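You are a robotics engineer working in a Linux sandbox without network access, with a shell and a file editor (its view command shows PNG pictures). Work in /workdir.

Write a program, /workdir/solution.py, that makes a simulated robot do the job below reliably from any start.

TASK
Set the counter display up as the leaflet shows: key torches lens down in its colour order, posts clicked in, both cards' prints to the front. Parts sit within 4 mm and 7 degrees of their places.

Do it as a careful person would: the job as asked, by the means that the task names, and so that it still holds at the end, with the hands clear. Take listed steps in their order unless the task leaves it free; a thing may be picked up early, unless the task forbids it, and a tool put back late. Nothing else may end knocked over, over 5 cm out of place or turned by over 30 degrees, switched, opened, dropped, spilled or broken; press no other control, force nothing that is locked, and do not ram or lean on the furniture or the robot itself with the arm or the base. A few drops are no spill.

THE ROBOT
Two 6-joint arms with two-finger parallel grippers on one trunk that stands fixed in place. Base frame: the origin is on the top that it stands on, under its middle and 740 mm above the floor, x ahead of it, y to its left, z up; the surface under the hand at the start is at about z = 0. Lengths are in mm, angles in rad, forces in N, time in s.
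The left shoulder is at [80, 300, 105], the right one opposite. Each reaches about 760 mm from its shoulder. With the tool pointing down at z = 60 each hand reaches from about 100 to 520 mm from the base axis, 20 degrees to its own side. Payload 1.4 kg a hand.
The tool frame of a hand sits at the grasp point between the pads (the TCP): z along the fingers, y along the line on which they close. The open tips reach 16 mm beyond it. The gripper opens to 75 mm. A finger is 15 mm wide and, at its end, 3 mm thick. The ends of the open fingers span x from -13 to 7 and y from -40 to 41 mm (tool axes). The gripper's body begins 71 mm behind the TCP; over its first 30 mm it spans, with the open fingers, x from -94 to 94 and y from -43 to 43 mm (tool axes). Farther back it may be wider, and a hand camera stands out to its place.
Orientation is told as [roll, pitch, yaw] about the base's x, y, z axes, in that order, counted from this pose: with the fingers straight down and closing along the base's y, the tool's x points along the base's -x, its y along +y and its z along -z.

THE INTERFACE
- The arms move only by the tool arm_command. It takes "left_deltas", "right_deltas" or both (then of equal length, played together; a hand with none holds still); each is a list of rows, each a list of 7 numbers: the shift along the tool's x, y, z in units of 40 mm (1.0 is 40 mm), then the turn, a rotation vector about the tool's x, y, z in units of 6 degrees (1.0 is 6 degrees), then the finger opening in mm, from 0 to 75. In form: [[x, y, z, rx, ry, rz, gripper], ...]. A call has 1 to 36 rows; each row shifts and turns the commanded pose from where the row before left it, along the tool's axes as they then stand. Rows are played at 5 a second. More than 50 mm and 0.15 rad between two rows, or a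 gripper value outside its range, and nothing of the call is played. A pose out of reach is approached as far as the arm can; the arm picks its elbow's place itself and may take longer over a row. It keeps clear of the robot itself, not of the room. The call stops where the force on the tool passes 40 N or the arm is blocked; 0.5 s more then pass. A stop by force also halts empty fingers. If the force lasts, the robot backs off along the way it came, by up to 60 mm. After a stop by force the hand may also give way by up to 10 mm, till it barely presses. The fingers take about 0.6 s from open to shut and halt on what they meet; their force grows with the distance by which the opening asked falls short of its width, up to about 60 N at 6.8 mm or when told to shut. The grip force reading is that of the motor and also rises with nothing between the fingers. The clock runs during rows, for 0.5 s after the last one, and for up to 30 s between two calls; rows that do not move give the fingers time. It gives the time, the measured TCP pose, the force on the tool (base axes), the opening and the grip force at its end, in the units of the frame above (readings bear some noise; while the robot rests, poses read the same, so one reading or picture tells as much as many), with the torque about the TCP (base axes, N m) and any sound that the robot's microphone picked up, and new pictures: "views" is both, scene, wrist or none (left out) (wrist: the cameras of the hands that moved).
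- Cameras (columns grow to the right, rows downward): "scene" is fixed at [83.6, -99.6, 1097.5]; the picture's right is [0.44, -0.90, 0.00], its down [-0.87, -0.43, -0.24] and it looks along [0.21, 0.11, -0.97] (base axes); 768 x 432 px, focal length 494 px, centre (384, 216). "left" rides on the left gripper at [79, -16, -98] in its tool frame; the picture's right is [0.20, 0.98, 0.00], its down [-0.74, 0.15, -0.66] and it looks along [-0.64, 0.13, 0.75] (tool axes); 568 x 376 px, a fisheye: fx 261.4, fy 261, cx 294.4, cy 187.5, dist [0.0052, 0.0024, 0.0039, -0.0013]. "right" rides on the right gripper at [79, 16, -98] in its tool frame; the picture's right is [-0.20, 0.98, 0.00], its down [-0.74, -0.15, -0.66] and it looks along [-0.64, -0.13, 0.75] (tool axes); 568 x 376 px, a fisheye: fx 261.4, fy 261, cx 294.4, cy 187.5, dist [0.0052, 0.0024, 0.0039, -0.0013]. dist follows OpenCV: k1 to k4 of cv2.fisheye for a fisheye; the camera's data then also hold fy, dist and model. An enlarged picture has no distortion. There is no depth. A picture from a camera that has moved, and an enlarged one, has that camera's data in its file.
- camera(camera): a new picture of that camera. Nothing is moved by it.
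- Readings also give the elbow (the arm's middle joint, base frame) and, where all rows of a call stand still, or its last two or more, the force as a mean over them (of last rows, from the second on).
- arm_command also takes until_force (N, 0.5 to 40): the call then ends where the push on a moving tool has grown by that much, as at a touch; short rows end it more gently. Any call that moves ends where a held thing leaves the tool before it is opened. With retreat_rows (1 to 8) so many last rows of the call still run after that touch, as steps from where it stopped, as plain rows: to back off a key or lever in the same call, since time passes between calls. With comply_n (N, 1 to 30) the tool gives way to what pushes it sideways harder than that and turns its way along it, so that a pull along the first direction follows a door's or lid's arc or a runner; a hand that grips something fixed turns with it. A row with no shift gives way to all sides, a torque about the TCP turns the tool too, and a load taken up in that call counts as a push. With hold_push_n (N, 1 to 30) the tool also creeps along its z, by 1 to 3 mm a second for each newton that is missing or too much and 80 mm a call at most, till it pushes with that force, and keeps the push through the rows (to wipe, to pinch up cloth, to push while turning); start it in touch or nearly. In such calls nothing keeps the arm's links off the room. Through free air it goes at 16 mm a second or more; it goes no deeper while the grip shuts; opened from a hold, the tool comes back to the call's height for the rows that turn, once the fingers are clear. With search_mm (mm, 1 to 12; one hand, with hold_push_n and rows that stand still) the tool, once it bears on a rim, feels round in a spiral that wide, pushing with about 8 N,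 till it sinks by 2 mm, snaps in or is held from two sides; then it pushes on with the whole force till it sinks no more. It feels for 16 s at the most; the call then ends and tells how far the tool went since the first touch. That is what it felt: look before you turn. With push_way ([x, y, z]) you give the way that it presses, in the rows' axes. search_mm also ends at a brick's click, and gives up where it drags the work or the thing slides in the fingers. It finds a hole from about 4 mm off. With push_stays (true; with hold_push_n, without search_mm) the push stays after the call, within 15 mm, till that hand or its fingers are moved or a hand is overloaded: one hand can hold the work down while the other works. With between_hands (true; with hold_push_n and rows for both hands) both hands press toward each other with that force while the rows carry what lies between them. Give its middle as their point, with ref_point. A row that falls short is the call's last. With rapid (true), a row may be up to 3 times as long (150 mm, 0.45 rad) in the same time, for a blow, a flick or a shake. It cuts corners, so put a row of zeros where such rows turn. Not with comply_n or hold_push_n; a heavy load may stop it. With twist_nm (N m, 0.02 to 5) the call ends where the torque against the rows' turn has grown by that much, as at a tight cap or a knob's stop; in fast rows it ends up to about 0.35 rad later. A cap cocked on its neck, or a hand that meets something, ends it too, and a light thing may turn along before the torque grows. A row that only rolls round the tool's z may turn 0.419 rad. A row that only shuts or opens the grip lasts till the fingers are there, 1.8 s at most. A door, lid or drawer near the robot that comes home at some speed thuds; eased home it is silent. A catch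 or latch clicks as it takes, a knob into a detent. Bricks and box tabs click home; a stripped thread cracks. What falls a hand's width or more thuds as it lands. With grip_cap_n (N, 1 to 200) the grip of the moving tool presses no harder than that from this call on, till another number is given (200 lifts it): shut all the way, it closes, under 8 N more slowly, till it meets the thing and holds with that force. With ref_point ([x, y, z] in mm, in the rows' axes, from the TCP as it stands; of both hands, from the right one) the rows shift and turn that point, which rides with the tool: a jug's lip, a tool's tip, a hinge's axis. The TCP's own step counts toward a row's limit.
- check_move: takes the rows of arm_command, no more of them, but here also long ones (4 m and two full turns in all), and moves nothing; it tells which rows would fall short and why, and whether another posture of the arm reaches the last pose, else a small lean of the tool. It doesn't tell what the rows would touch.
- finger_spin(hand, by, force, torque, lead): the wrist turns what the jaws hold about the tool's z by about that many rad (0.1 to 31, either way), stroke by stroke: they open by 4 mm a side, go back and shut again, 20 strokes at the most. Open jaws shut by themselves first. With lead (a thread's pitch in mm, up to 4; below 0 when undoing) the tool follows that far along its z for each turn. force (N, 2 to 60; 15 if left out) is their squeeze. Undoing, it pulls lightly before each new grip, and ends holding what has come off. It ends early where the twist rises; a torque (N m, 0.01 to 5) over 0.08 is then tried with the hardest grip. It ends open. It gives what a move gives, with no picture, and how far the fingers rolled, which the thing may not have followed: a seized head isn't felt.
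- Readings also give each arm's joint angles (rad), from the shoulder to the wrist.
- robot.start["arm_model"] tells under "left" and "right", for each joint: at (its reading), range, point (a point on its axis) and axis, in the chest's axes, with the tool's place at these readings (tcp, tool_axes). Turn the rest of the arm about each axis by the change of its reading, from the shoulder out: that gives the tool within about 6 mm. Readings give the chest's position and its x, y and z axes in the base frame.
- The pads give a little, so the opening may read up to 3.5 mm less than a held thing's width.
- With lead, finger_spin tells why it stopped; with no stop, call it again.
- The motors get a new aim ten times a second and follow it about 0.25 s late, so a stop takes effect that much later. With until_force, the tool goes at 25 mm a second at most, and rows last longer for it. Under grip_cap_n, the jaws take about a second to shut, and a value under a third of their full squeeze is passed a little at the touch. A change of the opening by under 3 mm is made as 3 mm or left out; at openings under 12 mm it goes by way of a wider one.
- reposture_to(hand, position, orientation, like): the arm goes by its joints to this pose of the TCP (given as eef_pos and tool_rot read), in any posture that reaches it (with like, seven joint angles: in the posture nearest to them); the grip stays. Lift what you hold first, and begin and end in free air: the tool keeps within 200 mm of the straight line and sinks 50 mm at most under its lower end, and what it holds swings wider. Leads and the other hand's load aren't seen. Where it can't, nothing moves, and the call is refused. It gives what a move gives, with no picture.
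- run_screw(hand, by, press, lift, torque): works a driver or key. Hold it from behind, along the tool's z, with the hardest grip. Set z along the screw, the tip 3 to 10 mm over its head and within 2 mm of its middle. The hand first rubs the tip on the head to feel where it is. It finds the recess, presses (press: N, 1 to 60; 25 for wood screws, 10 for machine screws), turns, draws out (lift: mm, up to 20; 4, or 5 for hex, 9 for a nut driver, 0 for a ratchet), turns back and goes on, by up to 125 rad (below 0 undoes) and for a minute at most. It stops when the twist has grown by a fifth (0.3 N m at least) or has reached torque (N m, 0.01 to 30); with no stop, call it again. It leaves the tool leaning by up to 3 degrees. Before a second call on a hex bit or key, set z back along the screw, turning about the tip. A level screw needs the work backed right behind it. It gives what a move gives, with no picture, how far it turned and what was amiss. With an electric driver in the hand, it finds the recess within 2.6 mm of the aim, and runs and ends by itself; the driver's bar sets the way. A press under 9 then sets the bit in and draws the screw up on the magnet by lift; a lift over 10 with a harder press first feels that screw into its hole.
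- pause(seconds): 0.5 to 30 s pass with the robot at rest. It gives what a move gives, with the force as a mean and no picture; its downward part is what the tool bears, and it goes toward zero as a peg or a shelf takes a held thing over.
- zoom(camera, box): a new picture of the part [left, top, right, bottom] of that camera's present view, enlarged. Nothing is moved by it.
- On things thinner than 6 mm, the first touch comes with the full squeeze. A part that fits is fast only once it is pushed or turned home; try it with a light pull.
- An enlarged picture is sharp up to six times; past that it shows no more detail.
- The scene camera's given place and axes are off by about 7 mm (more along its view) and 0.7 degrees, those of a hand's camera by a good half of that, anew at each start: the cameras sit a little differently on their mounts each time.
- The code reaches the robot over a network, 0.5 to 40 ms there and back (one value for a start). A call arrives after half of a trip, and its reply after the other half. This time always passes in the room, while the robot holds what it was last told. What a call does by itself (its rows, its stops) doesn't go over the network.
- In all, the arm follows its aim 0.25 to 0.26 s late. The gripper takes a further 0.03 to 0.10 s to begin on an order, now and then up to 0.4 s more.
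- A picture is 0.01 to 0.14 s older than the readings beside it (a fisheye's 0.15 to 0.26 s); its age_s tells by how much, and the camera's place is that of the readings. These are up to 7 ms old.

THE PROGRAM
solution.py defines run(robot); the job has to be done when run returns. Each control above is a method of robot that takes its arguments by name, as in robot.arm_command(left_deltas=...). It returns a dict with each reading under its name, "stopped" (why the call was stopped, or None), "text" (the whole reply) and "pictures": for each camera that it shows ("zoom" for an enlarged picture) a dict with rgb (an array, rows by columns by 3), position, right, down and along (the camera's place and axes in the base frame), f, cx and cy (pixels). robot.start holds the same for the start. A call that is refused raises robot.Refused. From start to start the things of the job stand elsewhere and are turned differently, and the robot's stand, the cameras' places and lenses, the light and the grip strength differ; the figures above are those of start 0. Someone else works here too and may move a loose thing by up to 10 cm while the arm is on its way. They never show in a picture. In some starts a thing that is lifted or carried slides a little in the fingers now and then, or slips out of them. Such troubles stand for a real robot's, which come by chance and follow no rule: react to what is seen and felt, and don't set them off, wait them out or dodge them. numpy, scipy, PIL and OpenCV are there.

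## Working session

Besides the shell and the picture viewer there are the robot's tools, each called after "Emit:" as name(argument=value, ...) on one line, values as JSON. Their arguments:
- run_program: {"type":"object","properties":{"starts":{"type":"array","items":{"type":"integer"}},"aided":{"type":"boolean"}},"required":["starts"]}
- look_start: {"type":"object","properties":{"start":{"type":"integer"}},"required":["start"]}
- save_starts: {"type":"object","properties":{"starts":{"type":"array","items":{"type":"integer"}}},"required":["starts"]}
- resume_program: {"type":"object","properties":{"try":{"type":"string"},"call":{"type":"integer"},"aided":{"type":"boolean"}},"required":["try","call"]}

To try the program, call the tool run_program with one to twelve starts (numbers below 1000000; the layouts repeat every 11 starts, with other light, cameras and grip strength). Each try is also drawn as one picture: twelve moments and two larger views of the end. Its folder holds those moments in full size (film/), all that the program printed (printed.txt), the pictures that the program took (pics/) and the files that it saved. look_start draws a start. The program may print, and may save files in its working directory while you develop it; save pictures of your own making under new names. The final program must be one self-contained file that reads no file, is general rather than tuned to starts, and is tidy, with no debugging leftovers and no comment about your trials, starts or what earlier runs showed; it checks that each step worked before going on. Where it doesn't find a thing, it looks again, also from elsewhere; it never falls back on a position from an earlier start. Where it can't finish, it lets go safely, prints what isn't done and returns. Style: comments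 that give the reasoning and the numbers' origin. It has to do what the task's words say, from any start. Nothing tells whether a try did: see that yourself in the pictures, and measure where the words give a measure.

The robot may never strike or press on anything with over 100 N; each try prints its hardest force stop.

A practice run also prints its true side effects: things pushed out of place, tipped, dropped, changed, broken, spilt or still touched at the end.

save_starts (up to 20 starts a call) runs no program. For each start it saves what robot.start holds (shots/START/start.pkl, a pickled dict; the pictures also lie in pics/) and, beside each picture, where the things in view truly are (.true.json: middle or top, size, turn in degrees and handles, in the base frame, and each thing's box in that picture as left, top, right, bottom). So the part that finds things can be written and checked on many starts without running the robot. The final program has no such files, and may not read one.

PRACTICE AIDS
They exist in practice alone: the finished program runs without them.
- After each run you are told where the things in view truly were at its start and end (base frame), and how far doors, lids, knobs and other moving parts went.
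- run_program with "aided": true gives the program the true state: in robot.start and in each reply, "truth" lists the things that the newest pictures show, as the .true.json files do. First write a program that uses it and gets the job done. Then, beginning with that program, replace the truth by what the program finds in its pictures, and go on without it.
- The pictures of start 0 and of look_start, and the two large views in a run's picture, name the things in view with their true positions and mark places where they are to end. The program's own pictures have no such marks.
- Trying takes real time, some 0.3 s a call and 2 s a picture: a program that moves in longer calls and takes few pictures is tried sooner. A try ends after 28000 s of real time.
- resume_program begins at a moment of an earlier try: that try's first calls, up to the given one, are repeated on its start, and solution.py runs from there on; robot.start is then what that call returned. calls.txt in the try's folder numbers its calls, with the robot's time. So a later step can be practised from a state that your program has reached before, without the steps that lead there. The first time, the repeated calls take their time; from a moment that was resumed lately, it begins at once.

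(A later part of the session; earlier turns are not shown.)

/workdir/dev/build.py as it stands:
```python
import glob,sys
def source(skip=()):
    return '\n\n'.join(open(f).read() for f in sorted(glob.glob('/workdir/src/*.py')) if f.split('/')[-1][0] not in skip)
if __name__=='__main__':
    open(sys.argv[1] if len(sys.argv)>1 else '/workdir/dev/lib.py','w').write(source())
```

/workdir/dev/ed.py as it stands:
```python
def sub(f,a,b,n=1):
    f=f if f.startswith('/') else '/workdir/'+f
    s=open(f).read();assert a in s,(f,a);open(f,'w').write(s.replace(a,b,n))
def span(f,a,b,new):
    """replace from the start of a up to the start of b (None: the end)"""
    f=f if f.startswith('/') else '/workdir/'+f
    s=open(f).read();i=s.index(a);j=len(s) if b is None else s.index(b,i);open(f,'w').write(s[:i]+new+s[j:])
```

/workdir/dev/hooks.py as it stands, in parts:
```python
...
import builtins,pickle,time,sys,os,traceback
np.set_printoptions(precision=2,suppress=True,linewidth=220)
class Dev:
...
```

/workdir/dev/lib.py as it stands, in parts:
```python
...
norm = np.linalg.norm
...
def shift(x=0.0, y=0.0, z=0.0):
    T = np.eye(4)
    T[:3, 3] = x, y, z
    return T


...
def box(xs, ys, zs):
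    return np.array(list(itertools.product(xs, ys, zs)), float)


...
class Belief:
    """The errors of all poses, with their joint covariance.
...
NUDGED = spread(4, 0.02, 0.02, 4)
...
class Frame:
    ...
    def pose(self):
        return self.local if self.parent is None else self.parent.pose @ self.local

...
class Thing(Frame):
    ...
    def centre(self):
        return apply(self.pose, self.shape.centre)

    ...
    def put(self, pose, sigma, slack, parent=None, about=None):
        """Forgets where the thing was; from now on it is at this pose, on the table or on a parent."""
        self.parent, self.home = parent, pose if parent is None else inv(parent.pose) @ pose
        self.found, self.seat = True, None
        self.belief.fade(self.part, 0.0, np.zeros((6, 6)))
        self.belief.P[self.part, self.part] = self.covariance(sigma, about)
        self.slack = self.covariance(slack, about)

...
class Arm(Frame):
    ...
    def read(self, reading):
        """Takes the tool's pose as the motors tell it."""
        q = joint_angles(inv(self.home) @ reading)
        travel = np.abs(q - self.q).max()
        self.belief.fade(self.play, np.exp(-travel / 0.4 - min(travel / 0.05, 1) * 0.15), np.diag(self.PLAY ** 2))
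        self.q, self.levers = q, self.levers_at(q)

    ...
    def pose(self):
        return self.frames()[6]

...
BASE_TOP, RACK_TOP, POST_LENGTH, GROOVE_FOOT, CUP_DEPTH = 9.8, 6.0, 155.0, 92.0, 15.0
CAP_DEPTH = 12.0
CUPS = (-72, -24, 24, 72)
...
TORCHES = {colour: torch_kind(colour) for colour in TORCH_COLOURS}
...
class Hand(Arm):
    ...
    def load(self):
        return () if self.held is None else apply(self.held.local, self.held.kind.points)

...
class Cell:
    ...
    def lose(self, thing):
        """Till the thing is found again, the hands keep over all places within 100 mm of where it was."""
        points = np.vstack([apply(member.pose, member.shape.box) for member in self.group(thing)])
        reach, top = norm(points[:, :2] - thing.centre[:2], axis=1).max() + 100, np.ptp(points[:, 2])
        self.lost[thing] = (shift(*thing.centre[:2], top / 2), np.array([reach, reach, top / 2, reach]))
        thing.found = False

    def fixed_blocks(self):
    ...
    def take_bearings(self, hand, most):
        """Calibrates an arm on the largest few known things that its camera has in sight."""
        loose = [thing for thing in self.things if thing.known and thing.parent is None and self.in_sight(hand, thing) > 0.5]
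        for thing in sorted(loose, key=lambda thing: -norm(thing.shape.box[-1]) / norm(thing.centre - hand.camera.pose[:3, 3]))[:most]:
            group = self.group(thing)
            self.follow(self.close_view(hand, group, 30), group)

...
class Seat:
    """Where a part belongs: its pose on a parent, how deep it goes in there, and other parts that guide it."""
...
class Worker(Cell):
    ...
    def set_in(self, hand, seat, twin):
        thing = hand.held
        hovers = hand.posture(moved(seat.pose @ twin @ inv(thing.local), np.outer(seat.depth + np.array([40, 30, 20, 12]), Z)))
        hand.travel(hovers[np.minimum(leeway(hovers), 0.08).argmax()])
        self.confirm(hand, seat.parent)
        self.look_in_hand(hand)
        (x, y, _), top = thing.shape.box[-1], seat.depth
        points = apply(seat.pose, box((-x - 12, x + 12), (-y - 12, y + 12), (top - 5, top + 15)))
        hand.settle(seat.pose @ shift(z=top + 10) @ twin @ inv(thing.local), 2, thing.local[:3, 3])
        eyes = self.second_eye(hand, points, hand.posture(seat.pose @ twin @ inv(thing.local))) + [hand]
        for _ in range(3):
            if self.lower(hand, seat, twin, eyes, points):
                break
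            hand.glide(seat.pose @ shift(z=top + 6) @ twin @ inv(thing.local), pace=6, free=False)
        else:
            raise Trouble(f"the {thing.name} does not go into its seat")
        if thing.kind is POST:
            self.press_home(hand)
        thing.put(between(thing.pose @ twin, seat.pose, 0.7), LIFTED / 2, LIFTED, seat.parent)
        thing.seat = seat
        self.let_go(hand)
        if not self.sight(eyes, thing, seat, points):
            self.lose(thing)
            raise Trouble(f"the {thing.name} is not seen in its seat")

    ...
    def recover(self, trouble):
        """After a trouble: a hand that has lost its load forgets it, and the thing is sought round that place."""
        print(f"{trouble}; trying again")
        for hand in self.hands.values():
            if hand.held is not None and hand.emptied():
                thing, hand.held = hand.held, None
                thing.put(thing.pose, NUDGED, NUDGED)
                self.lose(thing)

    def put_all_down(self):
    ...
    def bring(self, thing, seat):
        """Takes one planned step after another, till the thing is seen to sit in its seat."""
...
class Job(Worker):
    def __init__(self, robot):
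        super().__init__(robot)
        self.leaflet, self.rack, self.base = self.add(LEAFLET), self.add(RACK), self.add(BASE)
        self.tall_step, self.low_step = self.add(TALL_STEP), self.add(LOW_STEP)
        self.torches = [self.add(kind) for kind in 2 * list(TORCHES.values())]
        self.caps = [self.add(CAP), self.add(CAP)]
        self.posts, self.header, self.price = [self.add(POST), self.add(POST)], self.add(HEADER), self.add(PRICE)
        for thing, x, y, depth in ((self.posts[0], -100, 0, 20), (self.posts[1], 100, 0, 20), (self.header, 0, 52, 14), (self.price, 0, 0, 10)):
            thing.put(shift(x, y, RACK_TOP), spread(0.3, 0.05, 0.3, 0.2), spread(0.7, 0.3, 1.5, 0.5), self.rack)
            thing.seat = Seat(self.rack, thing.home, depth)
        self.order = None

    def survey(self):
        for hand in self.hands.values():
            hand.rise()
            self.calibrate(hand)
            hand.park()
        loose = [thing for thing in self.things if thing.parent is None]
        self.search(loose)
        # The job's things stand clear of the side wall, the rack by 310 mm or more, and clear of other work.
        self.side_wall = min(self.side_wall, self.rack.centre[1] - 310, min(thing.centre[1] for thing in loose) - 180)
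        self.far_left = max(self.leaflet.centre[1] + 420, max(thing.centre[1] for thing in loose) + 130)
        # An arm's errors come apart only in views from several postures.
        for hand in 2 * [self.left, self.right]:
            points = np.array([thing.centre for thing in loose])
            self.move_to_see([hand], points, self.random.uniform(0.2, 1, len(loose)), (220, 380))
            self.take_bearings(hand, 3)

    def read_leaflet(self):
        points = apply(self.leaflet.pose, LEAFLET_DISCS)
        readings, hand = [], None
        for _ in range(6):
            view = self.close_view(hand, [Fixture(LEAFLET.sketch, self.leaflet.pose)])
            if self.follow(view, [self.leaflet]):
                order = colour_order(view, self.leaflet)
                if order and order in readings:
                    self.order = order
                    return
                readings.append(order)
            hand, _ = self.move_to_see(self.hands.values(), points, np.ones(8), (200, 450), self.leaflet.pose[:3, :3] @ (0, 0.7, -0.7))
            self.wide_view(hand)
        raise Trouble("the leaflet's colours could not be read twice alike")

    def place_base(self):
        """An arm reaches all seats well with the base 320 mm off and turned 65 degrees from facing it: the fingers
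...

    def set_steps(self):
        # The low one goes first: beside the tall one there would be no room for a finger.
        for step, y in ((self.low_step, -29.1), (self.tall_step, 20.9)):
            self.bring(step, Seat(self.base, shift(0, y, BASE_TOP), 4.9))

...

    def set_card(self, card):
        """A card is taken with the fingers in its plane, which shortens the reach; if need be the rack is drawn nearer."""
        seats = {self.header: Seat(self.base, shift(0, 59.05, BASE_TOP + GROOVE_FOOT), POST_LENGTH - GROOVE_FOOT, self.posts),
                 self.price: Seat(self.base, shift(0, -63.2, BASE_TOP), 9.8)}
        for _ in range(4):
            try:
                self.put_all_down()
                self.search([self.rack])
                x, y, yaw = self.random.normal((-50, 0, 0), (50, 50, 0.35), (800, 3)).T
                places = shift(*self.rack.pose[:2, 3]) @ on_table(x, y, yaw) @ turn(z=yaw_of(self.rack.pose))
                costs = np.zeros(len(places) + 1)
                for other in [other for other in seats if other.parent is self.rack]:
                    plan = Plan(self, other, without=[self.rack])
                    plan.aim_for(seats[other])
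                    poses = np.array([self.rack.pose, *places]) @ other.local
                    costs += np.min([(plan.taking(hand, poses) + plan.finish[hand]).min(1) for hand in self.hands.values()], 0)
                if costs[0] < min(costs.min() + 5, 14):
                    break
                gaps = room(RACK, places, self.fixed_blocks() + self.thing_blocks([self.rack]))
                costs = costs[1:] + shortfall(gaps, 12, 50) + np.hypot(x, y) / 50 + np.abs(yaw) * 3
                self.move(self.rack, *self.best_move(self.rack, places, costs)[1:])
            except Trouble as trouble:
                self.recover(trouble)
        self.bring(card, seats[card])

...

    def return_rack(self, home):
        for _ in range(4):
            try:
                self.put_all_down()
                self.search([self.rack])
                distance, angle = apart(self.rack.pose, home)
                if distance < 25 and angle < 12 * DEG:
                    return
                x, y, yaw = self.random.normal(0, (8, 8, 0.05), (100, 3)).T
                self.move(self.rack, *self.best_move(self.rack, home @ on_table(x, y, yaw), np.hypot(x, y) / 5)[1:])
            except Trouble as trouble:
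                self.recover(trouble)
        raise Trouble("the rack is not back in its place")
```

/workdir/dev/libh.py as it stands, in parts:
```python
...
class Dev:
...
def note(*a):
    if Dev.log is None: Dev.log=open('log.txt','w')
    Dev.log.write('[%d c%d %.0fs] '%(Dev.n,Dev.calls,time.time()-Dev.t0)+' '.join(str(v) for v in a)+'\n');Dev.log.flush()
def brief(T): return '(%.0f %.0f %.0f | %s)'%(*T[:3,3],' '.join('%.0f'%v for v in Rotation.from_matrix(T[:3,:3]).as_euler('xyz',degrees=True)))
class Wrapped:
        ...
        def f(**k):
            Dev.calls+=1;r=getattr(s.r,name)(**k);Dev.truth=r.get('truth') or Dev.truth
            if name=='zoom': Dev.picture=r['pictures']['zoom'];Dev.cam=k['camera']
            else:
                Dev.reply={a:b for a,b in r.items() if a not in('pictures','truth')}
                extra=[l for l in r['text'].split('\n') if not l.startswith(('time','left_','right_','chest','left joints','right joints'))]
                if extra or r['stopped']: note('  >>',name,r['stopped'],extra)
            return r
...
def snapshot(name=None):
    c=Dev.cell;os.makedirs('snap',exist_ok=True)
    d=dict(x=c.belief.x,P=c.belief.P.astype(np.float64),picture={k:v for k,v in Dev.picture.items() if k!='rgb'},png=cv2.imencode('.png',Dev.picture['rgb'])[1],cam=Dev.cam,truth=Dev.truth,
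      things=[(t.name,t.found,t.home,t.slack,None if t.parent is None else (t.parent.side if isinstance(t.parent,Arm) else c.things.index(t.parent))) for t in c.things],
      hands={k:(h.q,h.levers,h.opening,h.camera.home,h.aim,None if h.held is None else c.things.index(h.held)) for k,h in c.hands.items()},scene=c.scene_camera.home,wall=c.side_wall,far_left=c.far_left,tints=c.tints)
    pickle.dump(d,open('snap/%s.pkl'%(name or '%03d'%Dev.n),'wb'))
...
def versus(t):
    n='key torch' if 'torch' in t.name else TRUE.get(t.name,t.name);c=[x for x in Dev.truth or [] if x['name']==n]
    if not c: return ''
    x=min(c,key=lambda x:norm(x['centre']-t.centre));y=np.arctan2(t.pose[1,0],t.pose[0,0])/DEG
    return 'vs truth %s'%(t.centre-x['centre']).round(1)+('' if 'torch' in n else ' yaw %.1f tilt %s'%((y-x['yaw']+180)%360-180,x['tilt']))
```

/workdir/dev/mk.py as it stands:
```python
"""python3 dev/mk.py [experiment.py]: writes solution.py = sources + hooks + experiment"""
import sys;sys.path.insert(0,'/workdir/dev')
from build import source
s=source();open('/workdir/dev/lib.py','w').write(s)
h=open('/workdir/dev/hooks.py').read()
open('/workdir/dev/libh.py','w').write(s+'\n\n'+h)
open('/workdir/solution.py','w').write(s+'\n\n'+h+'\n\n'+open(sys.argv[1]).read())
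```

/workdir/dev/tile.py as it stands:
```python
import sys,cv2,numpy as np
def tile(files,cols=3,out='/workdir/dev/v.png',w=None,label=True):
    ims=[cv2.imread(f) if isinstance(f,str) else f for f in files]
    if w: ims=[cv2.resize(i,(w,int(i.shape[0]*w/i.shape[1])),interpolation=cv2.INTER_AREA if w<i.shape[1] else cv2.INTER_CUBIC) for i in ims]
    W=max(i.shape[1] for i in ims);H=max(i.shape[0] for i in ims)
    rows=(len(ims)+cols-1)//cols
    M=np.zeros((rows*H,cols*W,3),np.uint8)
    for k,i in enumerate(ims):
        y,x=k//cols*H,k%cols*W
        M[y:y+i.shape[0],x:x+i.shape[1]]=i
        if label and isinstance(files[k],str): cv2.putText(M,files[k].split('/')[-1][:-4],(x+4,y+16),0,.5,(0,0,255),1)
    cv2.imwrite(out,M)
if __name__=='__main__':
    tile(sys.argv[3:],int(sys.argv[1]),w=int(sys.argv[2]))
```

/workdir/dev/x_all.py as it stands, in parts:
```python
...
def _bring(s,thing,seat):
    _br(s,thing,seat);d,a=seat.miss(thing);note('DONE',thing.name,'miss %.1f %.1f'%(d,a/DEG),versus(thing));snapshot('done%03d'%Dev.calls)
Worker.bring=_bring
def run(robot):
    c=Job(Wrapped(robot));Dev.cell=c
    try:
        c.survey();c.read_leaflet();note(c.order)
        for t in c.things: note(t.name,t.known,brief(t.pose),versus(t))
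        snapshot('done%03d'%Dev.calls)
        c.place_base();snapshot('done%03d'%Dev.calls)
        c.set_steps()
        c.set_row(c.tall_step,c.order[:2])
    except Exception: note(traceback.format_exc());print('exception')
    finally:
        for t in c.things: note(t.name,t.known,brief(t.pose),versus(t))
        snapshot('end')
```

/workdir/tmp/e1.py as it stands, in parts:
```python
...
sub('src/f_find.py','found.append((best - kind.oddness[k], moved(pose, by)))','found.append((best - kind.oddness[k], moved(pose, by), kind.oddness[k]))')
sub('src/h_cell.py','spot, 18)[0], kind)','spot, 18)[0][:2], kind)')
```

```bash
cd /workdir && cat > tmp/e3.py <<'E'
import sys;sys.path.insert(0,'/workdir/dev')
from ed import *
sub('src/h_cell.py','''        self.lost[thing] = (shift(*thing.centre[:2], top / 2), np.array([reach, reach, top / 2, reach]))
''','''        self.lost[thing] = (shift(*thing.centre[:2], top / 2), np.array([reach, reach, top / 2, reach]))
        thing.put(thing.pose, NUDGED, NUDGED)
''')
sub('src/j_skill.py','''                thing.put(thing.pose, NUDGED, NUDGED)
                self.lose(thing)
''','''                self.lose(thing)
''')
span('src/k_job.py','    def set_steps(self):','    def set_card(','''    def seats(self):
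        """The seats in the leaflet's order, each with the parts that fit it."""
        # The low step goes first: beside the tall one there would be no room for a finger.
        seats = [(Seat(self.base, shift(0, y, BASE_TOP), 4.9), [step]) for step, y in ((self.low_step, -29.1), (self.tall_step, 20.9))]
        for (step, x), colour in zip(itertools.product((self.tall_step, self.low_step), CUPS), self.order):
            seats.append((Seat(step, shift(x, 0, step.shape.box[-1, 2] - CUP_DEPTH), CUP_DEPTH),
                          [torch for torch in self.torches if torch.kind is TORCHES[colour]]))
        sockets = [Seat(self.base, shift(x, 59.05, BASE_TOP), 20.2) for x in (-100, 100)]
        seats += [(socket, [post]) for socket, post in zip(sockets, self.posts)]
        seats.append((Seat(self.base, shift(0, 59.05, BASE_TOP + GROOVE_FOOT), POST_LENGTH - GROOVE_FOOT, self.posts), [self.header]))
        seats += [(Seat(post, shift(z=POST_LENGTH - CAP_DEPTH), CAP_DEPTH), self.caps) for post in self.posts]
        return seats + [(Seat(self.base, shift(0, -63.2, BASE_TOP), 9.8), [self.price])]

    def fill(self, seat, parts):
        if any(part.seat is seat for part in parts):
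            return
        free = [part for part in parts if part.seat is None or part.parent is self.rack]
        part = min(free, key=lambda part: norm(part.centre - seat.pose[:3, 3]) - 1000 * isinstance(part.parent, Hand))
        if part in (self.header, self.price) and part.parent is self.rack:
            self.draw_rack_near()
        self.bring(part, seat)

''')
span('src/k_job.py','    def set_card(','        for _ in range(4):','''    def draw_rack_near(self):
        """A card is taken with the fingers in its plane, which shortens the reach; if need be the rack is drawn nearer."""
        seats = {parts[0]: seat for seat, parts in self.places if parts[0] in (self.header, self.price)}
''')
span('src/k_job.py','        self.bring(card, seats[card])','    def return_rack','\n')
sub('src/k_job.py','''                    self.order = order
                    return''','''                    self.order = order
                    self.places = self.seats()
                    return''')
sub('src/k_job.py','        self.order = None\n','        self.order, self.places, self.rack_home = None, [], None\n')
sub('src/k_job.py','''            self.take_bearings(hand, 3)
''','''            self.take_bearings(hand, 3)
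        self.rack_home = self.rack.pose
''')
sub('src/k_job.py','def return_rack(self, home):\n','def return_rack(self):\n        home = self.rack_home\n')
open('/workdir/dev/hooks.py','a').write('''
def _named():
    G=globals();N={}
    for k,v in G.items():
        if isinstance(v,type) and v.__module__==Belief.__module__: N['class',k]=v
    for v in list(G.values())+list(TORCHES.values()):
        if isinstance(v,Kind): N['kind',v.name]=v;N['shape',v.name]=v.shape
    return N
def save(name=None):
    c=Dev.cell;os.makedirs('state',exist_ok=True);ids={id(v):k for k,v in _named().items()};ids[id(c.robot)]=('robot',)
    class P(pickle.Pickler):
        def persistent_id(s,o): return ids.get(id(o))
    with open('state/%s.pkl'%(name or Dev.calls),'wb') as f: P(f).dump((c,Dev.n,Dev.calls,Dev.truth))
def restore(robot,path):
    N=_named();N['robot',]=robot
    class U(pickle.Unpickler):
        def persistent_load(s,k): return N[tuple(k)]
    c,Dev.n,Dev.calls,Dev.truth=U(open(path,'rb')).load();Dev.cell=c;return c
''')
span('dev/x_all.py','def run(robot):',None,'''for _n in('take','set_in','hand_over','lay_down'):
    def _w(f):
        def g(s,*a,**k):
            r=f(s,*a,**k);save();note('STATE',Dev.calls);return r
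        return g
    setattr(Worker,_n,_w(getattr(Worker,_n)))
def run(robot):
    w=Wrapped(robot)
    try:
        if RESUME: c=restore(w,RESUME)
        else:
            c=Job(w);Dev.cell=c
            c.survey();c.read_leaflet();note(c.order)
            for t in c.things: note(t.name,t.known,brief(t.pose),versus(t))
            save();note('STATE',Dev.calls)
        if not any(t.seat and t.parent is not c.rack for t in c.things) and not any(h.held for h in c.hands.values()): c.place_base();save();note('STATE',Dev.calls)
        for k in STAGES: c.fill(*c.places[k])
        if STAGES[-1]==15: c.return_rack()
    except Exception: note(traceback.format_exc());print('exception')
    finally:
        for t in Dev.cell.things: note(t.name,t.known,brief(t.pose),versus(t))
        save('end')
''')
sub('dev/x_all.py',";snapshot('done%03d'%Dev.calls)","")
open('/workdir/dev/mk.py','w').write('''"""python3 dev/mk.py STAGES [RESUME]: writes solution.py = sources + hooks + dev/x_all.py"""
import sys;sys.path.insert(0,'/workdir/dev')
from build import source
s=source();open('/workdir/dev/lib.py','w').write(s)
h=open('/workdir/dev/hooks.py').read()
open('/workdir/dev/libh.py','w').write(s+'\\n\\n'+h)
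a=sys.argv[1:]
head='STAGES=list(%s)\\nRESUME=%r\\n'%(a[0] if a else 'range(16)','/workdir/runs/%s/state/%s.pkl'%(a[1],a[2]) if len(a)>1 else None)
open('/workdir/solution.py','w').write(s+'\\n\\n'+h+'\\n\\n'+head+open('/workdir/dev/x_all.py').read())
''')
E
python3 tmp/e3.py && python3 dev/mk.py "range(4)" && python3 -c "import ast;ast.parse(open('solution.py').read())"
```

```text
(no output)
```

Emit:
run_program(starts=[0], aided=true)

```text
start 0: the program ran to its end; ended at 264 s after 224 calls; force stops 0; side effects: none; picture: runs/015_start0/film.png
truly, at the start (base frame, mm): display base middle [355.0, -84.0, 15.0], turned 93.0 degrees; low step middle [602.0, -240.0, 12.0], turned 94.0 degrees; key torch middle [373.0, 182.0, 11.0], turned 66.0 degrees; key torch middle [186.0, 28.0, 11.0], turned 61.0 degrees; key torch middle [480.0, 201.0, 11.0], turned 98.0 degrees; key torch middle [259.0, 244.0, 11.0], turned 87.0 degrees; tall step middle [206.0, -347.0, 24.0], turned -81.0 degrees; key torch middle [262.0, 103.0, 11.0], turned 89.0 degrees; key torch middle [394.0, 289.0, 11.0], turned 69.0 degrees; key torch middle [233.0, 332.0, 11.0], turned 88.0 degrees; key torch middle [408.0, 95.0, 11.0], turned 95.0 degrees; post cap middle [479.0, -34.0, 8.0], turned -23.0 degrees; post cap middle [181.0, 134.0, 8.0], turned -72.0 degrees; header card middle [466.0, -356.0, 36.0], turned -82.0 degrees; price card middle [415.0, -363.0, 23.0], turned -82.0 degrees; display post middle [401.0, -264.0, 84.0], turned -82.0 degrees
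truly, at the end (base frame, mm): display base middle [300.0, -96.0, 15.0], turned 17.0 degrees; low step middle [309.0, -124.0, 22.0], turned -163.0 degrees; key torch middle [373.0, 182.0, 11.0], turned 66.0 degrees; key torch middle [186.0, 28.0, 11.0], turned 61.0 degrees; key torch middle [480.0, 201.0, 11.0], turned 98.0 degrees; key torch middle [271.0, -83.0, 74.0], turned 15.0 degrees; tall step middle [294.0, -76.0, 34.0], turned -163.0 degrees; key torch middle [226.0, -97.0, 74.0], turned 15.0 degrees; key torch middle [394.0, 289.0, 11.0], turned 69.0 degrees; key torch middle [233.0, 332.0, 11.0], turned 88.0 degrees; key torch middle [408.0, 95.0, 11.0], turned 95.0 degrees; post cap middle [479.0, -34.0, 8.0], turned -23.0 degrees; post cap middle [181.0, 134.0, 8.0], turned -72.0 degrees; header card middle [466.0, -356.0, 36.0], turned -82.0 degrees; price card middle [415.0, -363.0, 23.0], turned -82.0 degrees; display post middle [401.0, -264.0, 84.0], turned -82.0 degrees
solution.py:1914: UserWarning: Gimbal lock detected. Setting third angle to zero since it is not possible to uniquely determine all angles.
  hand, step, *details = Plan(self, thing, 0.7 * troubles).next_step(seat)
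```

```bash
cd /workdir/runs/015_start0 && cut -c1-170 log.txt | awk '/DONE tall step/{p=1} p' | head -135
```

```text
[63 c132 192s] DONE tall step miss 1.4 0.8 vs truth [-5.4 -1.4 -0.3] yaw 179.9 tilt 1
[63 c132 194s] PLAN green torch left take cost 6.0 at (229 95 13 | 101 -75 90) (7 2 3 | 0 66 -165)
[63 c132 194s] > take left green torch
[63 c132 194s] > grip left green torch
[63 c132 194s] > park right
[64 c135 201s]   fit left green torch match 0.82 surprise 0 n 262 moved 1.9/0.5
[64 c136 201s]     glide left (232 96 45 | -180 21 -169) miss [0.3 0.2 0.7] 0.2 F [-2.0, 1.6, 0.2] open 40.9
[65 c137 202s]   fit left green torch match 0.86 surprise 0 n 303 moved 0.5/0.4
[65 c138 203s]     glide left (232 96 20 | -180 21 -169) miss [-1.2 -0.8  0.7] 0.2 F [-0.8, -0.4, 3.0] open 40.9
[65 c139 203s]     glide left (232 96 20 | -180 21 -169) miss [-0.5  0.9 -1.2] 0.5 F [0.2, 0.4, -0.1] open 40.9
[65 c140 204s]     glide left (232 96 20 | -180 21 -169) miss [-0.4  0.5 -1. ] 0.3 F [0.3, -0.9, 0.1] open 40.9
[65 c142 206s]     glide left (232 96 49 | -180 21 -169) miss [ 0.3  0.7 -0.3] 0.1 F [1.2, -1.1, -1.4] open 25.3
[66 c143 208s]   fit left green torch match 0.85 surprise 1 n 263 moved 2.4/1.0
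[66 c143 208s] STATE 143
[66 c143 208s] PLAN green torch left hand over cost 4.1 at (228 95 44 | 103 -74 89) 
[66 c143 208s] > hand_over left
[67 c145 216s]   fit left green torch match 0.75 surprise 0 n 253 moved 0.8/0.5
[67 c145 216s] > grip right green torch
[68 c147 222s]   fit right green torch match 0.80 surprise 4 n 303 moved 3.8/2.8
[68 c148 224s]     glide right (219 -33 210 | -137 -9 -17) miss [0.  0.2 0.3] 0.3 F [-0.4, 0.5, -0.2] open 38.3
[69 c149 225s]   fit right green torch match 0.77 surprise 2 n 320 moved 1.6/1.9
[69 c150 226s]     glide right (228 -18 193 | -137 -9 -16) miss [0.1 1.  0. ] 0.3 F [-1.5, -1.0, 0.9] open 38.3
[69 c151 227s]     glide right (228 -18 193 | -137 -9 -16) miss [-0.2 -0.1 -0.9] 0.2 F [0.0, 1.4, 1.4] open 38.3
[69 c152 229s] > let_go left
[69 c153 230s]     glide left (247 12 166 | 117 57 15) miss [-0.2 -0.2 -0.1] 0.1 F [-0.3, -0.7, 0.1] open 25.1
[69 c155 233s]     glide left (254 60 178 | 117 57 15) miss [-2.1  0.9 -1.7] 0.3 F [-3.0, -1.0, -3.1] open 34.1
[70 c156 234s]   fit right green torch match 0.81 surprise 0 n 402 moved 1.3/1.1
[70 c156 234s] STATE 156
[70 c156 234s] PLAN green torch right set in cost 0.0 at (250 8 160 | -26 -42 82) 
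[70 c156 234s] > set_in right
[71 c158 239s]   fit right base++ match 0.74 surprise 2 n 1065 moved 1.6/0.3
[72 c159 241s]   fit right green torch match 0.80 surprise 0 n 391 moved 0.5/0.4
[72 c160 243s]     glide right (220 -102 113 | -179 14 -73) miss [ 0.7 -0.2 -0.1] 0.3 F [1.4, 1.3, 0.2] open 22.4
[72 c160 243s] > second_eye right
[72 c160 243s] > lower right
[72 c161 243s]     glide right (220 -102 109 | -179 14 -73) miss [-0.2 -1.  -0.8] 0.2 F [0.7, 2.8, 1.9] open 22.4
[73 c162 245s]   fit right base+ match 0.79 surprise 0 n 547 moved 0.5/0.0
[73 c162 245s]   fit right green torch match 0.64 surprise 0 n 413 moved 0.3/0.4
[73 c163 247s]     glide right (220 -102 106 | -179 14 -73) miss [-0.6 -1.  -0.5] 0.2 F [1.7, 2.0, 0.4] open 22.4
[73 c164 247s]     glide right (220 -102 106 | -179 14 -73) miss [-0.4 -0.5 -0.5] 0.2 F [-1.2, -0.5, 0.1] open 22.4
[73 c165 248s]     glide right (220 -102 106 | -179 14 -73) miss [ 0.6  0.7 -0.2] 0.2 F [0.8, 1.9, 0.1] open 22.4
[73 c166 249s]     glide right (220 -102 106 | -179 14 -73) miss [0.2 0.8 0.2] 0.2 F [3.1, 1.9, 0.9] open 22.4
[73 c167 250s]     glide right (220 -102 106 | -179 14 -73) miss [ 0.  -0.1  0.3] 0.3 F [0.0, 1.1, 1.1] open 22.4
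[74 c168 251s]   fit right base+ match 0.77 surprise 0 n 528 moved 0.9/0.1
[74 c168 251s]   fit right green torch match 0.63 surprise 0 n 415 moved 0.2/0.3
[74 c169 253s]     glide right (220 -102 105 | -179 14 -73) miss [-0.2  0.4  0.8] 0.2 F [-0.1, -0.9, -1.0] open 22.4
[74 c170 254s]     glide right (220 -102 97 | -179 14 -73) miss [-0.  -0.1  0.7] 0.1 F [0.4, 0.8, 0.1] open 22.4
[74 c171 255s]     glide right (220 -102 86 | -179 14 -73) miss [-0.2  0.2  3.7] 0.4 F [-2.1, -1.8, 2.2] open 22.4
[74 c172 256s]     glide right (220 -102 83 | -179 14 -73) miss [-0.3  0.3  6.5] 0.4 F [-0.9, -0.3, 7.2] open 22.4
[74 c173 257s]     glide right (222 -102 83 | -179 14 -73) miss [-1.  -0.5  6.6] 0.5 F [-2.0, -1.5, 5.3] open 22.4
[74 c174 258s]     glide right (220 -100 83 | -179 14 -73) miss [-0.5 -1.3  6.4] 0.3 F [-0.6, -0.9, 4.5] open 22.4
[74 c175 259s]     glide right (219 -102 83 | -179 14 -73) miss [0.8 0.3 6.5] 0.3 F [1.4, 0.4, 6.8] open 22.4
[74 c176 260s]     glide right (220 -103 83 | -179 14 -73) miss [0.3 1.  6.3] 0.5 F [-0.3, 0.3, 6.5] open 22.4
[74 c177 260s]     glide right (222 -102 83 | -179 14 -73) miss [-2.1  0.3  6.1] 0.5 F [-2.0, -3.6, 4.8] open 22.4
[74 c177 260s] < lower True
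[74 c177 260s] > let_go right
[74 c178 262s]     glide right (220 -102 89 | -179 14 -73) miss [ 0.4 -0.4  0.8] 0.2 F [0.4, 0.1, -0.1] open 22.4
[74 c180 264s]     glide right (223 -114 138 | -179 14 -73) miss [ 0.1 -1.3 -1.1] 0.5 F [-2.1, -0.3, -1.9] open 31.5
[75 c181 265s]   fit right base+ match 0.72 surprise 1 n 633 moved 1.0/0.1
[75 c181 265s]   fit right green torch match 0.70 surprise 6 n 298 moved 1.4/2.8
[75 c181 265s] STATE 181
[75 c181 265s] DONE green torch miss 2.0 2.8 vs truth [-5.4 -1.5  0.8]
[75 c181 267s] PLAN purple torch left take cost 11.2 at (227 238 13 | 101 -75 87) (8 2 6 | 165 90 0)
[75 c181 267s] > take left purple torch
[75 c181 267s] > grip left purple torch
[76 c183 273s]   fit left purple torch match 0.67 surprise 0 n 237 moved 1.3/0.2
[76 c184 274s]     glide left (243 240 44 | -180 -3 -172) miss [0.3 0.5 0.6] 0.3 F [2.0, -0.1, 0.7] open 41.1
[77 c185 275s]   fit left purple torch match 0.66 surprise 0 n 290 moved 1.1/0.1
[77 c186 276s]     glide left (234 239 21 | -180 -3 -172) miss [ 1.4 -1.5  0.7] 0.6 F [1.2, 1.3, 0.8] open 41.1
[77 c187 276s]     glide left (234 239 21 | -180 -3 -172) miss [-0.4  0.8 -0.7] 0.2 F [-0.6, -0.3, 0.1] open 41.1
[77 c188 277s]     glide left (234 239 21 | -180 -3 -172) miss [ 0.1  0.4 -0.8] 0.1 F [0.3, 0.2, 1.0] open 41.1
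[77 c190 280s]     glide left (234 239 50 | -180 -3 -172) miss [ 0.7  0.3 -1.3] 0.1 F [-0.3, 0.5, -1.2] open 25.3
[78 c191 281s]   fit left purple torch match 0.79 surprise 1 n 427 moved 3.4/2.3
[78 c191 281s] STATE 191
[78 c191 282s] PLAN purple torch left hand over cost 7.1 at (226 238 44 | 109 -74 81) 
[78 c191 282s] > hand_over left
[78 c191 282s] > park right
[79 c194 294s]   fit left purple torch match 0.66 surprise 0 n 227 moved 0.5/0.9
[79 c194 294s] > grip right purple torch
[80 c196 300s]   fit right purple torch match 0.82 surprise 3 n 292 moved 3.6/2.5
[80 c197 301s]     glide right (252 -59 187 | -154 -12 -34) miss [0.6 0.1 0.3] 0.3 F [-1.3, 1.6, 3.0] open 38.5
[81 c198 303s]   fit right purple torch match 0.81 surprise 2 n 338 moved 1.6/2.1
[81 c199 304s]     glide right (269 -57 168 | -155 -12 -33) miss [-1.3 -0.3 -0.4] 0.4 F [-0.5, 1.2, 0.7] open 38.5
[81 c200 305s]     glide right (269 -57 168 | -155 -12 -33) miss [-1.4 -0.2 -0.8] 0.2 F [-1.1, 0.5, 0.9] open 38.5
[81 c201 306s]     glide right (269 -57 168 | -155 -12 -33) miss [-0.8 -0.6 -0.8] 0.4 F [-1.2, -0.9, -0.3] open 38.5
[81 c202 306s]     glide right (269 -57 168 | -155 -12 -33) miss [-0.8 -0.5 -0.8] 0.3 F [-0.5, -0.2, -0.5] open 38.5
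[81 c203 309s] > let_go left
[81 c204 310s]     glide left (296 -48 139 | 112 45 -1) miss [-0.2 -0.1  0.1] 0.1 F [-0.1, -0.9, -0.2] open 25.3
[81 c206 313s]     glide left (310 -2 152 | 112 45 -1) miss [-0.4  0.2 -1.3] 0.3 F [-0.1, -0.8, 0.0] open 34.1
[82 c207 314s]   fit right purple torch match 0.65 surprise 0 n 423 moved 2.9/2.0
[82 c207 314s] STATE 207
[82 c207 314s] PLAN purple torch right set in cost 0.0 at (299 -54 132 | -36 -25 62) 
[82 c207 314s] > set_in right
[83 c209 319s]   fit right base++ match 0.66 surprise 1 n 951 moved 1.4/0.3
[84 c210 321s]   fit right purple torch match 0.74 surprise 0 n 419 moved 0.3/0.4
[84 c211 323s]     glide right (267 -90 114 | -179 23 -73) miss [-0.3  0.8  3. ] 0.3 F [2.6, 0.7, 1.6] open 22.4
[84 c211 323s] > second_eye right
[84 c211 323s] > lower right
[84 c212 324s]     glide right (267 -90 110 | -179 23 -73) miss [ 0.1 -0.7 -0.2] 0.3 F [0.3, -0.1, 1.1] open 22.4
[85 c213 325s]   fit right base+ match 0.46 surprise 0 n 294 moved 2.5/1.0
[85 c213 326s]   fit right purple torch match 0.62 surprise 0 n 414 moved 0.2/0.4
[85 c214 327s]     glide right (267 -90 107 | -179 23 -73) miss [-0.3  0.3  0.6] 0.2 F [1.0, 0.7, 2.2] open 22.4
[86 c215 329s]   fit right base+ match 0.44 surprise 0 n 292 moved 1.3/1.1
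[86 c215 329s]   fit right purple torch match 0.64 surprise 0 n 416 moved 0.1/0.3
[86 c216 331s]     glide right (267 -90 106 | -179 23 -73) miss [ 0.4 -0.3 -0.2] 0.2 F [-1.1, 0.8, 0.5] open 22.4
[86 c217 332s]     glide right (267 -90 106 | -179 23 -73) miss [-0.1  0.1 -1.8] 0.6 F [-1.4, -0.8, 0.0] open 22.4
[86 c218 332s]     glide right (267 -90 106 | -179 23 -73) miss [ 0.1  0.1 -0.9] 0.3 F [1.5, 0.8, -0.8] open 22.4
[86 c219 333s]     glide right (267 -90 98 | -179 23 -73) miss [0.5 0.2 1.2] 0.2 F [0.7, 0.4, -0.1] open 22.4
[86 c220 335s]     glide right (267 -89 87 | -179 23 -73) miss [ 0.1 -0.4  3.1] 0.0 F [0.1, -0.1, 4.4] open 22.4
[86 c220 335s] < lower True
[86 c220 335s] > let_go right
[86 c221 336s]     glide right (267 -90 90 | -179 23 -73) miss [ 0.2 -0.2  0.4] 0.1 F [0.0, 0.6, -0.7] open 22.4
[86 c223 338s]     glide right (272 -109 136 | -179 23 -73) miss [ 0.2  0.5 -2.1] 0.7 F [-1.2, 0.1, -1.5] open 31.5
[87 c224 339s]   fit right base+ match 0.64 surprise 0 n 345 moved 1.6/0.0
[87 c224 339s]   fit right purple torch match 0.64 surprise 3 n 330 moved 1.3/0.6
[87 c224 339s] STATE 224
[87 c224 339s] DONE purple torch miss 1.2 0.4 vs truth [-4.3 -1.3  0.4]
[87 c224 339s] leaflet True (548 116 0 | -0 -0 -89) 
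[87 c224 339s] rack True (409 -366 -0 | 0 -0 -83) 
[87 c224 339s] base True (295 -97 -0 | -0 -0 17) vs truth [-5.1 -1.5 -0. ] yaw -0.2 tilt 0
[87 c224 339s] tall step True (289 -77 11 | 0 -1 17) vs truth [-4.9 -1.4  0.4] yaw 179.9 tilt 0
[87 c224 339s] low step True (304 -125 10 | 0 0 17) vs truth [-5.4 -1.2 -0.9] yaw 179.8 tilt 0
[87 c224 339s] red torch True (341 187 13 | 101 -75 66) vs truth [-2.  -2.2  0. ]
[87 c224 339s] yellow torch True (153 37 13 | 101 -75 61) vs truth [-3.9 -1.1  0. ]
[87 c224 339s] green torch True (449 188 13 | 101 -75 98) vs truth [-1.5 -2.8  0. ]
[87 c224 339s] purple torch True (267 -84 43 | 0 -1 17) vs truth [-4.3 -1.3  0.4]
[87 c224 339s] red torch True (200 326 13 | 101 -75 88) vs truth [-1.8 -1.7  0. ]
[87 c224 339s] yellow torch True (374 84 13 | 101 -75 96) vs truth [-3.7 -2.2  0. ]
[87 c224 339s] green torch True (220 -98 44 | 2 1 17) vs truth [-5.3 -1.3  0.8]
[87 c224 339s] purple torch True (361 292 13 | 101 -75 69) vs truth [-1.9 -2.2  0. ]
[87 c224 339s] cap True (475 -37 0 | 0 -0 157) vs truth [-4. -3.  0.] yaw 179.7 tilt 0
[87 c224 339s] cap True (178 133 0 | 0 0 108) vs truth [-2.7 -1.   0. ] yaw 179.7 tilt 0
[87 c224 339s] post True (396 -267 6 | 0 -0 -83) vs truth [-5.4 -2.6 -0.5] yaw -0.5 tilt 0
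[87 c224 339s] post True (422 -465 6 | 0 -0 -83) vs truth [  20.6 -200.9   -0.5] yaw -0.5 tilt 0
[87 c224 339s] header card True (460 -359 6 | 0 -0 -82) vs truth [-6. -3. -0.] yaw -0.5 tilt 0
```

View /workdir/runs/015_start0/film.png

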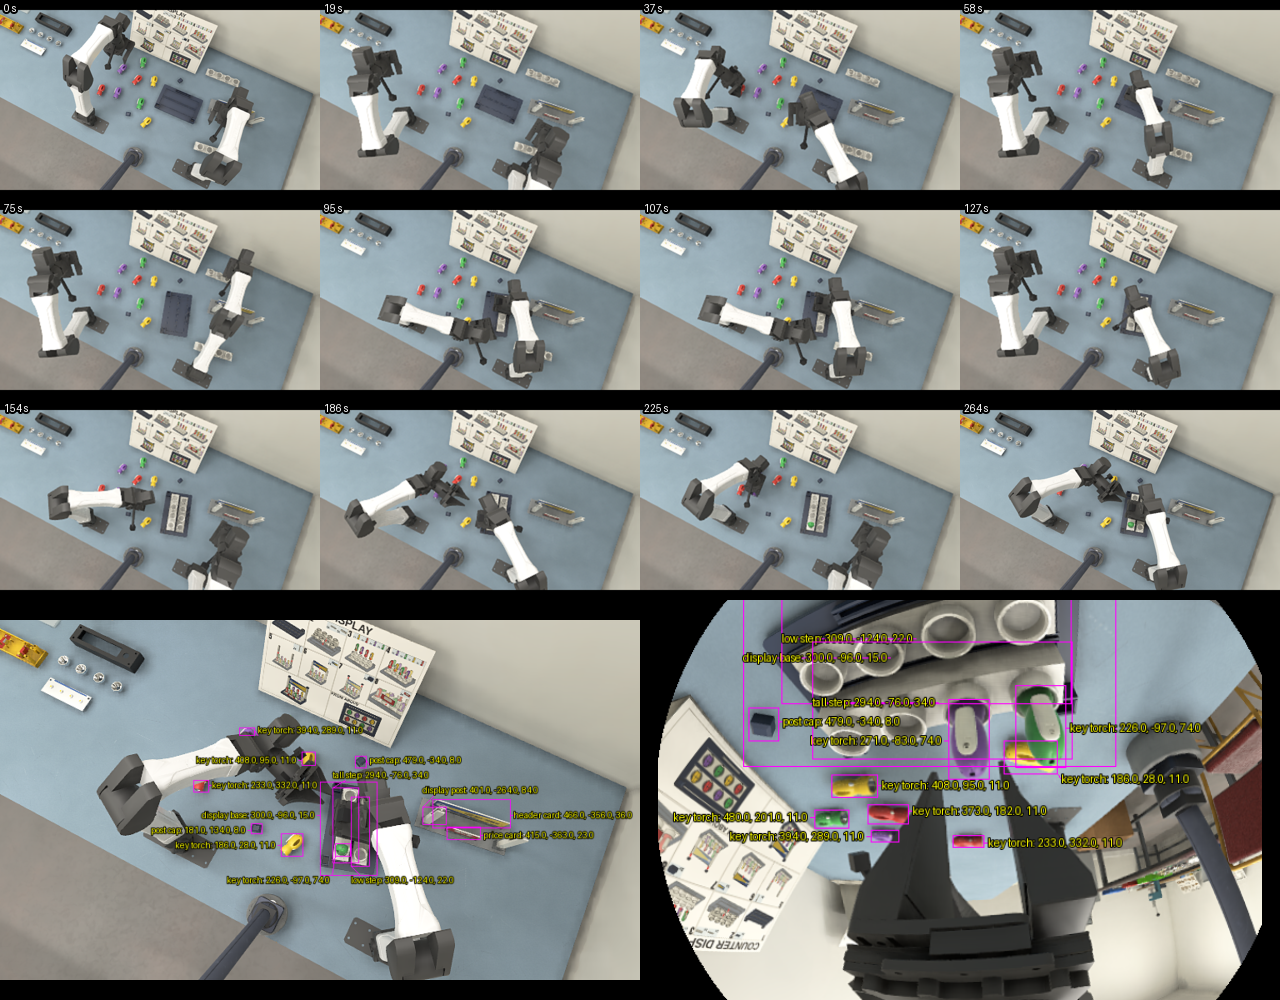

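```bash
cd /workdir && sed -i "s/^np.set_printoptions/import warnings;warnings.filterwarnings('ignore',message='Gimbal')\nnp.set_printoptions/" dev/hooks.py && python3 dev/mk.py "range(10)" 015_start0 224 && cd runs/015_start0 && python3 ../../dev/tile.py 4 480 look/065.jpg look/066.jpg look/069.jpg look/070.jpg look/074.jpg look/075.jpg look/085.jpg look/087.jpg
```

```text
(no output)
```

View /workdir/dev/v.png

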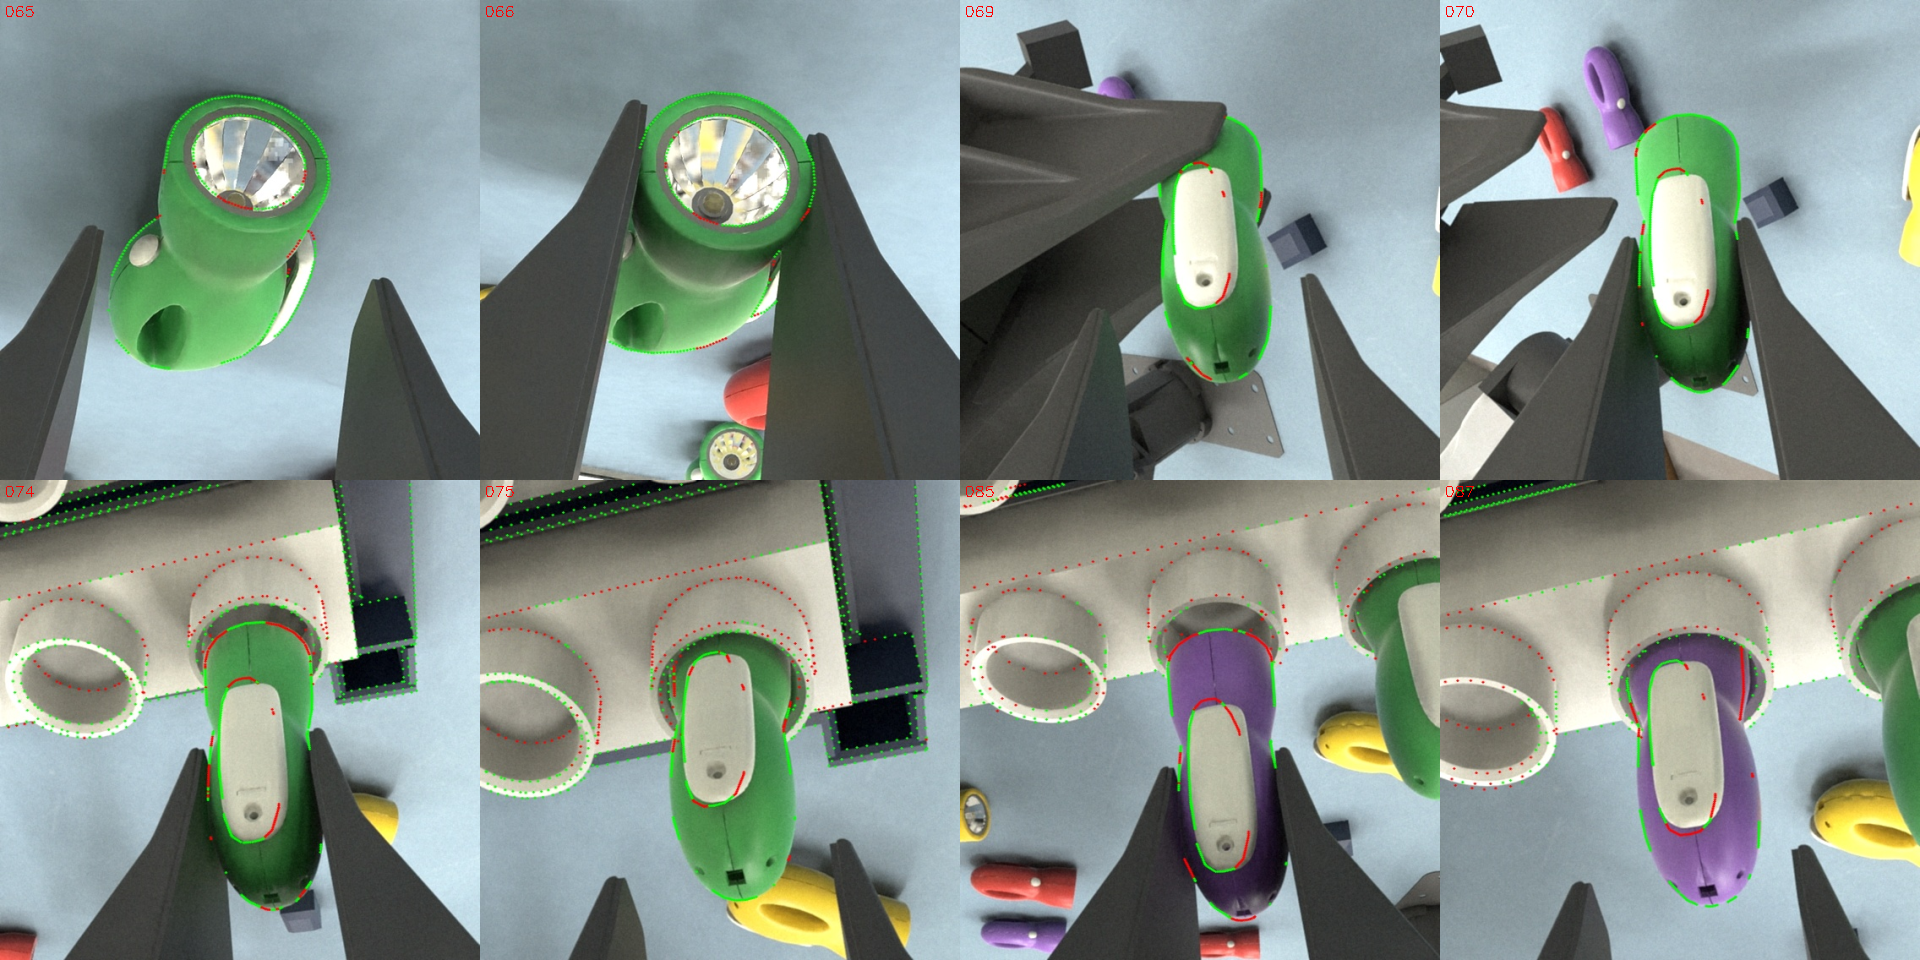

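Emit:
resume_program(try="015_start0", call=224, aided=true)

```text
start 0: the program ran to its end; ended at 379 s after 101 calls; force stops 0; side effects: cd front torch0 is still touched; picture: runs/016_start0/film.png
truly, at the start (base frame, mm): display base middle [355.0, -84.0, 15.0], turned 93.0 degrees; low step middle [602.0, -240.0, 12.0], turned 94.0 degrees; key torch middle [373.0, 182.0, 11.0], turned 66.0 degrees; key torch middle [186.0, 28.0, 11.0], turned 61.0 degrees; key torch middle [480.0, 201.0, 11.0], turned 98.0 degrees; key torch middle [259.0, 244.0, 11.0], turned 87.0 degrees; tall step middle [206.0, -347.0, 24.0], turned -81.0 degrees; key torch middle [262.0, 103.0, 11.0], turned 89.0 degrees; key torch middle [394.0, 289.0, 11.0], turned 69.0 degrees; key torch middle [233.0, 332.0, 11.0], turned 88.0 degrees; key torch middle [408.0, 95.0, 11.0], turned 95.0 degrees; post cap middle [479.0, -34.0, 8.0], turned -23.0 degrees; post cap middle [181.0, 134.0, 8.0], turned -72.0 degrees; header card middle [466.0, -356.0, 36.0], turned -82.0 degrees; price card middle [415.0, -363.0, 23.0], turned -82.0 degrees; display post middle [401.0, -264.0, 84.0], turned -82.0 degrees
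truly, at the end (base frame, mm): display base middle [300.0, -96.0, 15.0], turned 17.0 degrees; low step middle [309.0, -124.0, 22.0], turned -163.0 degrees; key torch middle [317.0, -69.0, 94.0], turned 18.0 degrees; key torch middle [186.0, 28.0, 11.0], turned 61.0 degrees; key torch middle [480.0, 201.0, 11.0], turned 98.0 degrees; key torch middle [271.0, -83.0, 74.0], turned 15.0 degrees; tall step middle [294.0, -76.0, 34.0], turned -163.0 degrees; key torch middle [226.0, -97.0, 74.0], turned 15.0 degrees; key torch middle [394.0, 289.0, 11.0], turned 69.0 degrees; key torch middle [233.0, 332.0, 11.0], turned 88.0 degrees; key torch middle [408.0, 95.0, 11.0], turned 95.0 degrees; post cap middle [479.0, -34.0, 8.0], turned -23.0 degrees; post cap middle [181.0, 134.0, 8.0], turned -72.0 degrees; header card middle [466.0, -356.0, 36.0], turned -82.0 degrees; price card middle [415.0, -363.0, 23.0], turned -82.0 degrees; display post middle [401.0, -264.0, 84.0], turned -82.0 degrees
the red torch has left the left hand; trying again
the red torch is not where it was; trying again
the red torch can't be made out in the hand; trying again
the red torch can't be made out in the hand; trying again
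the red torch can't be made out in the hand; trying again
the red torch can't be made out in the hand; trying again
the red torch can't be made out in the hand; trying again
the red torch can't be made out in the hand; trying again
the red torch can't be made out in the hand; trying again
the red torch can't be made out in the hand; trying again
the red torch can't be made out in the hand; trying again
exception
```

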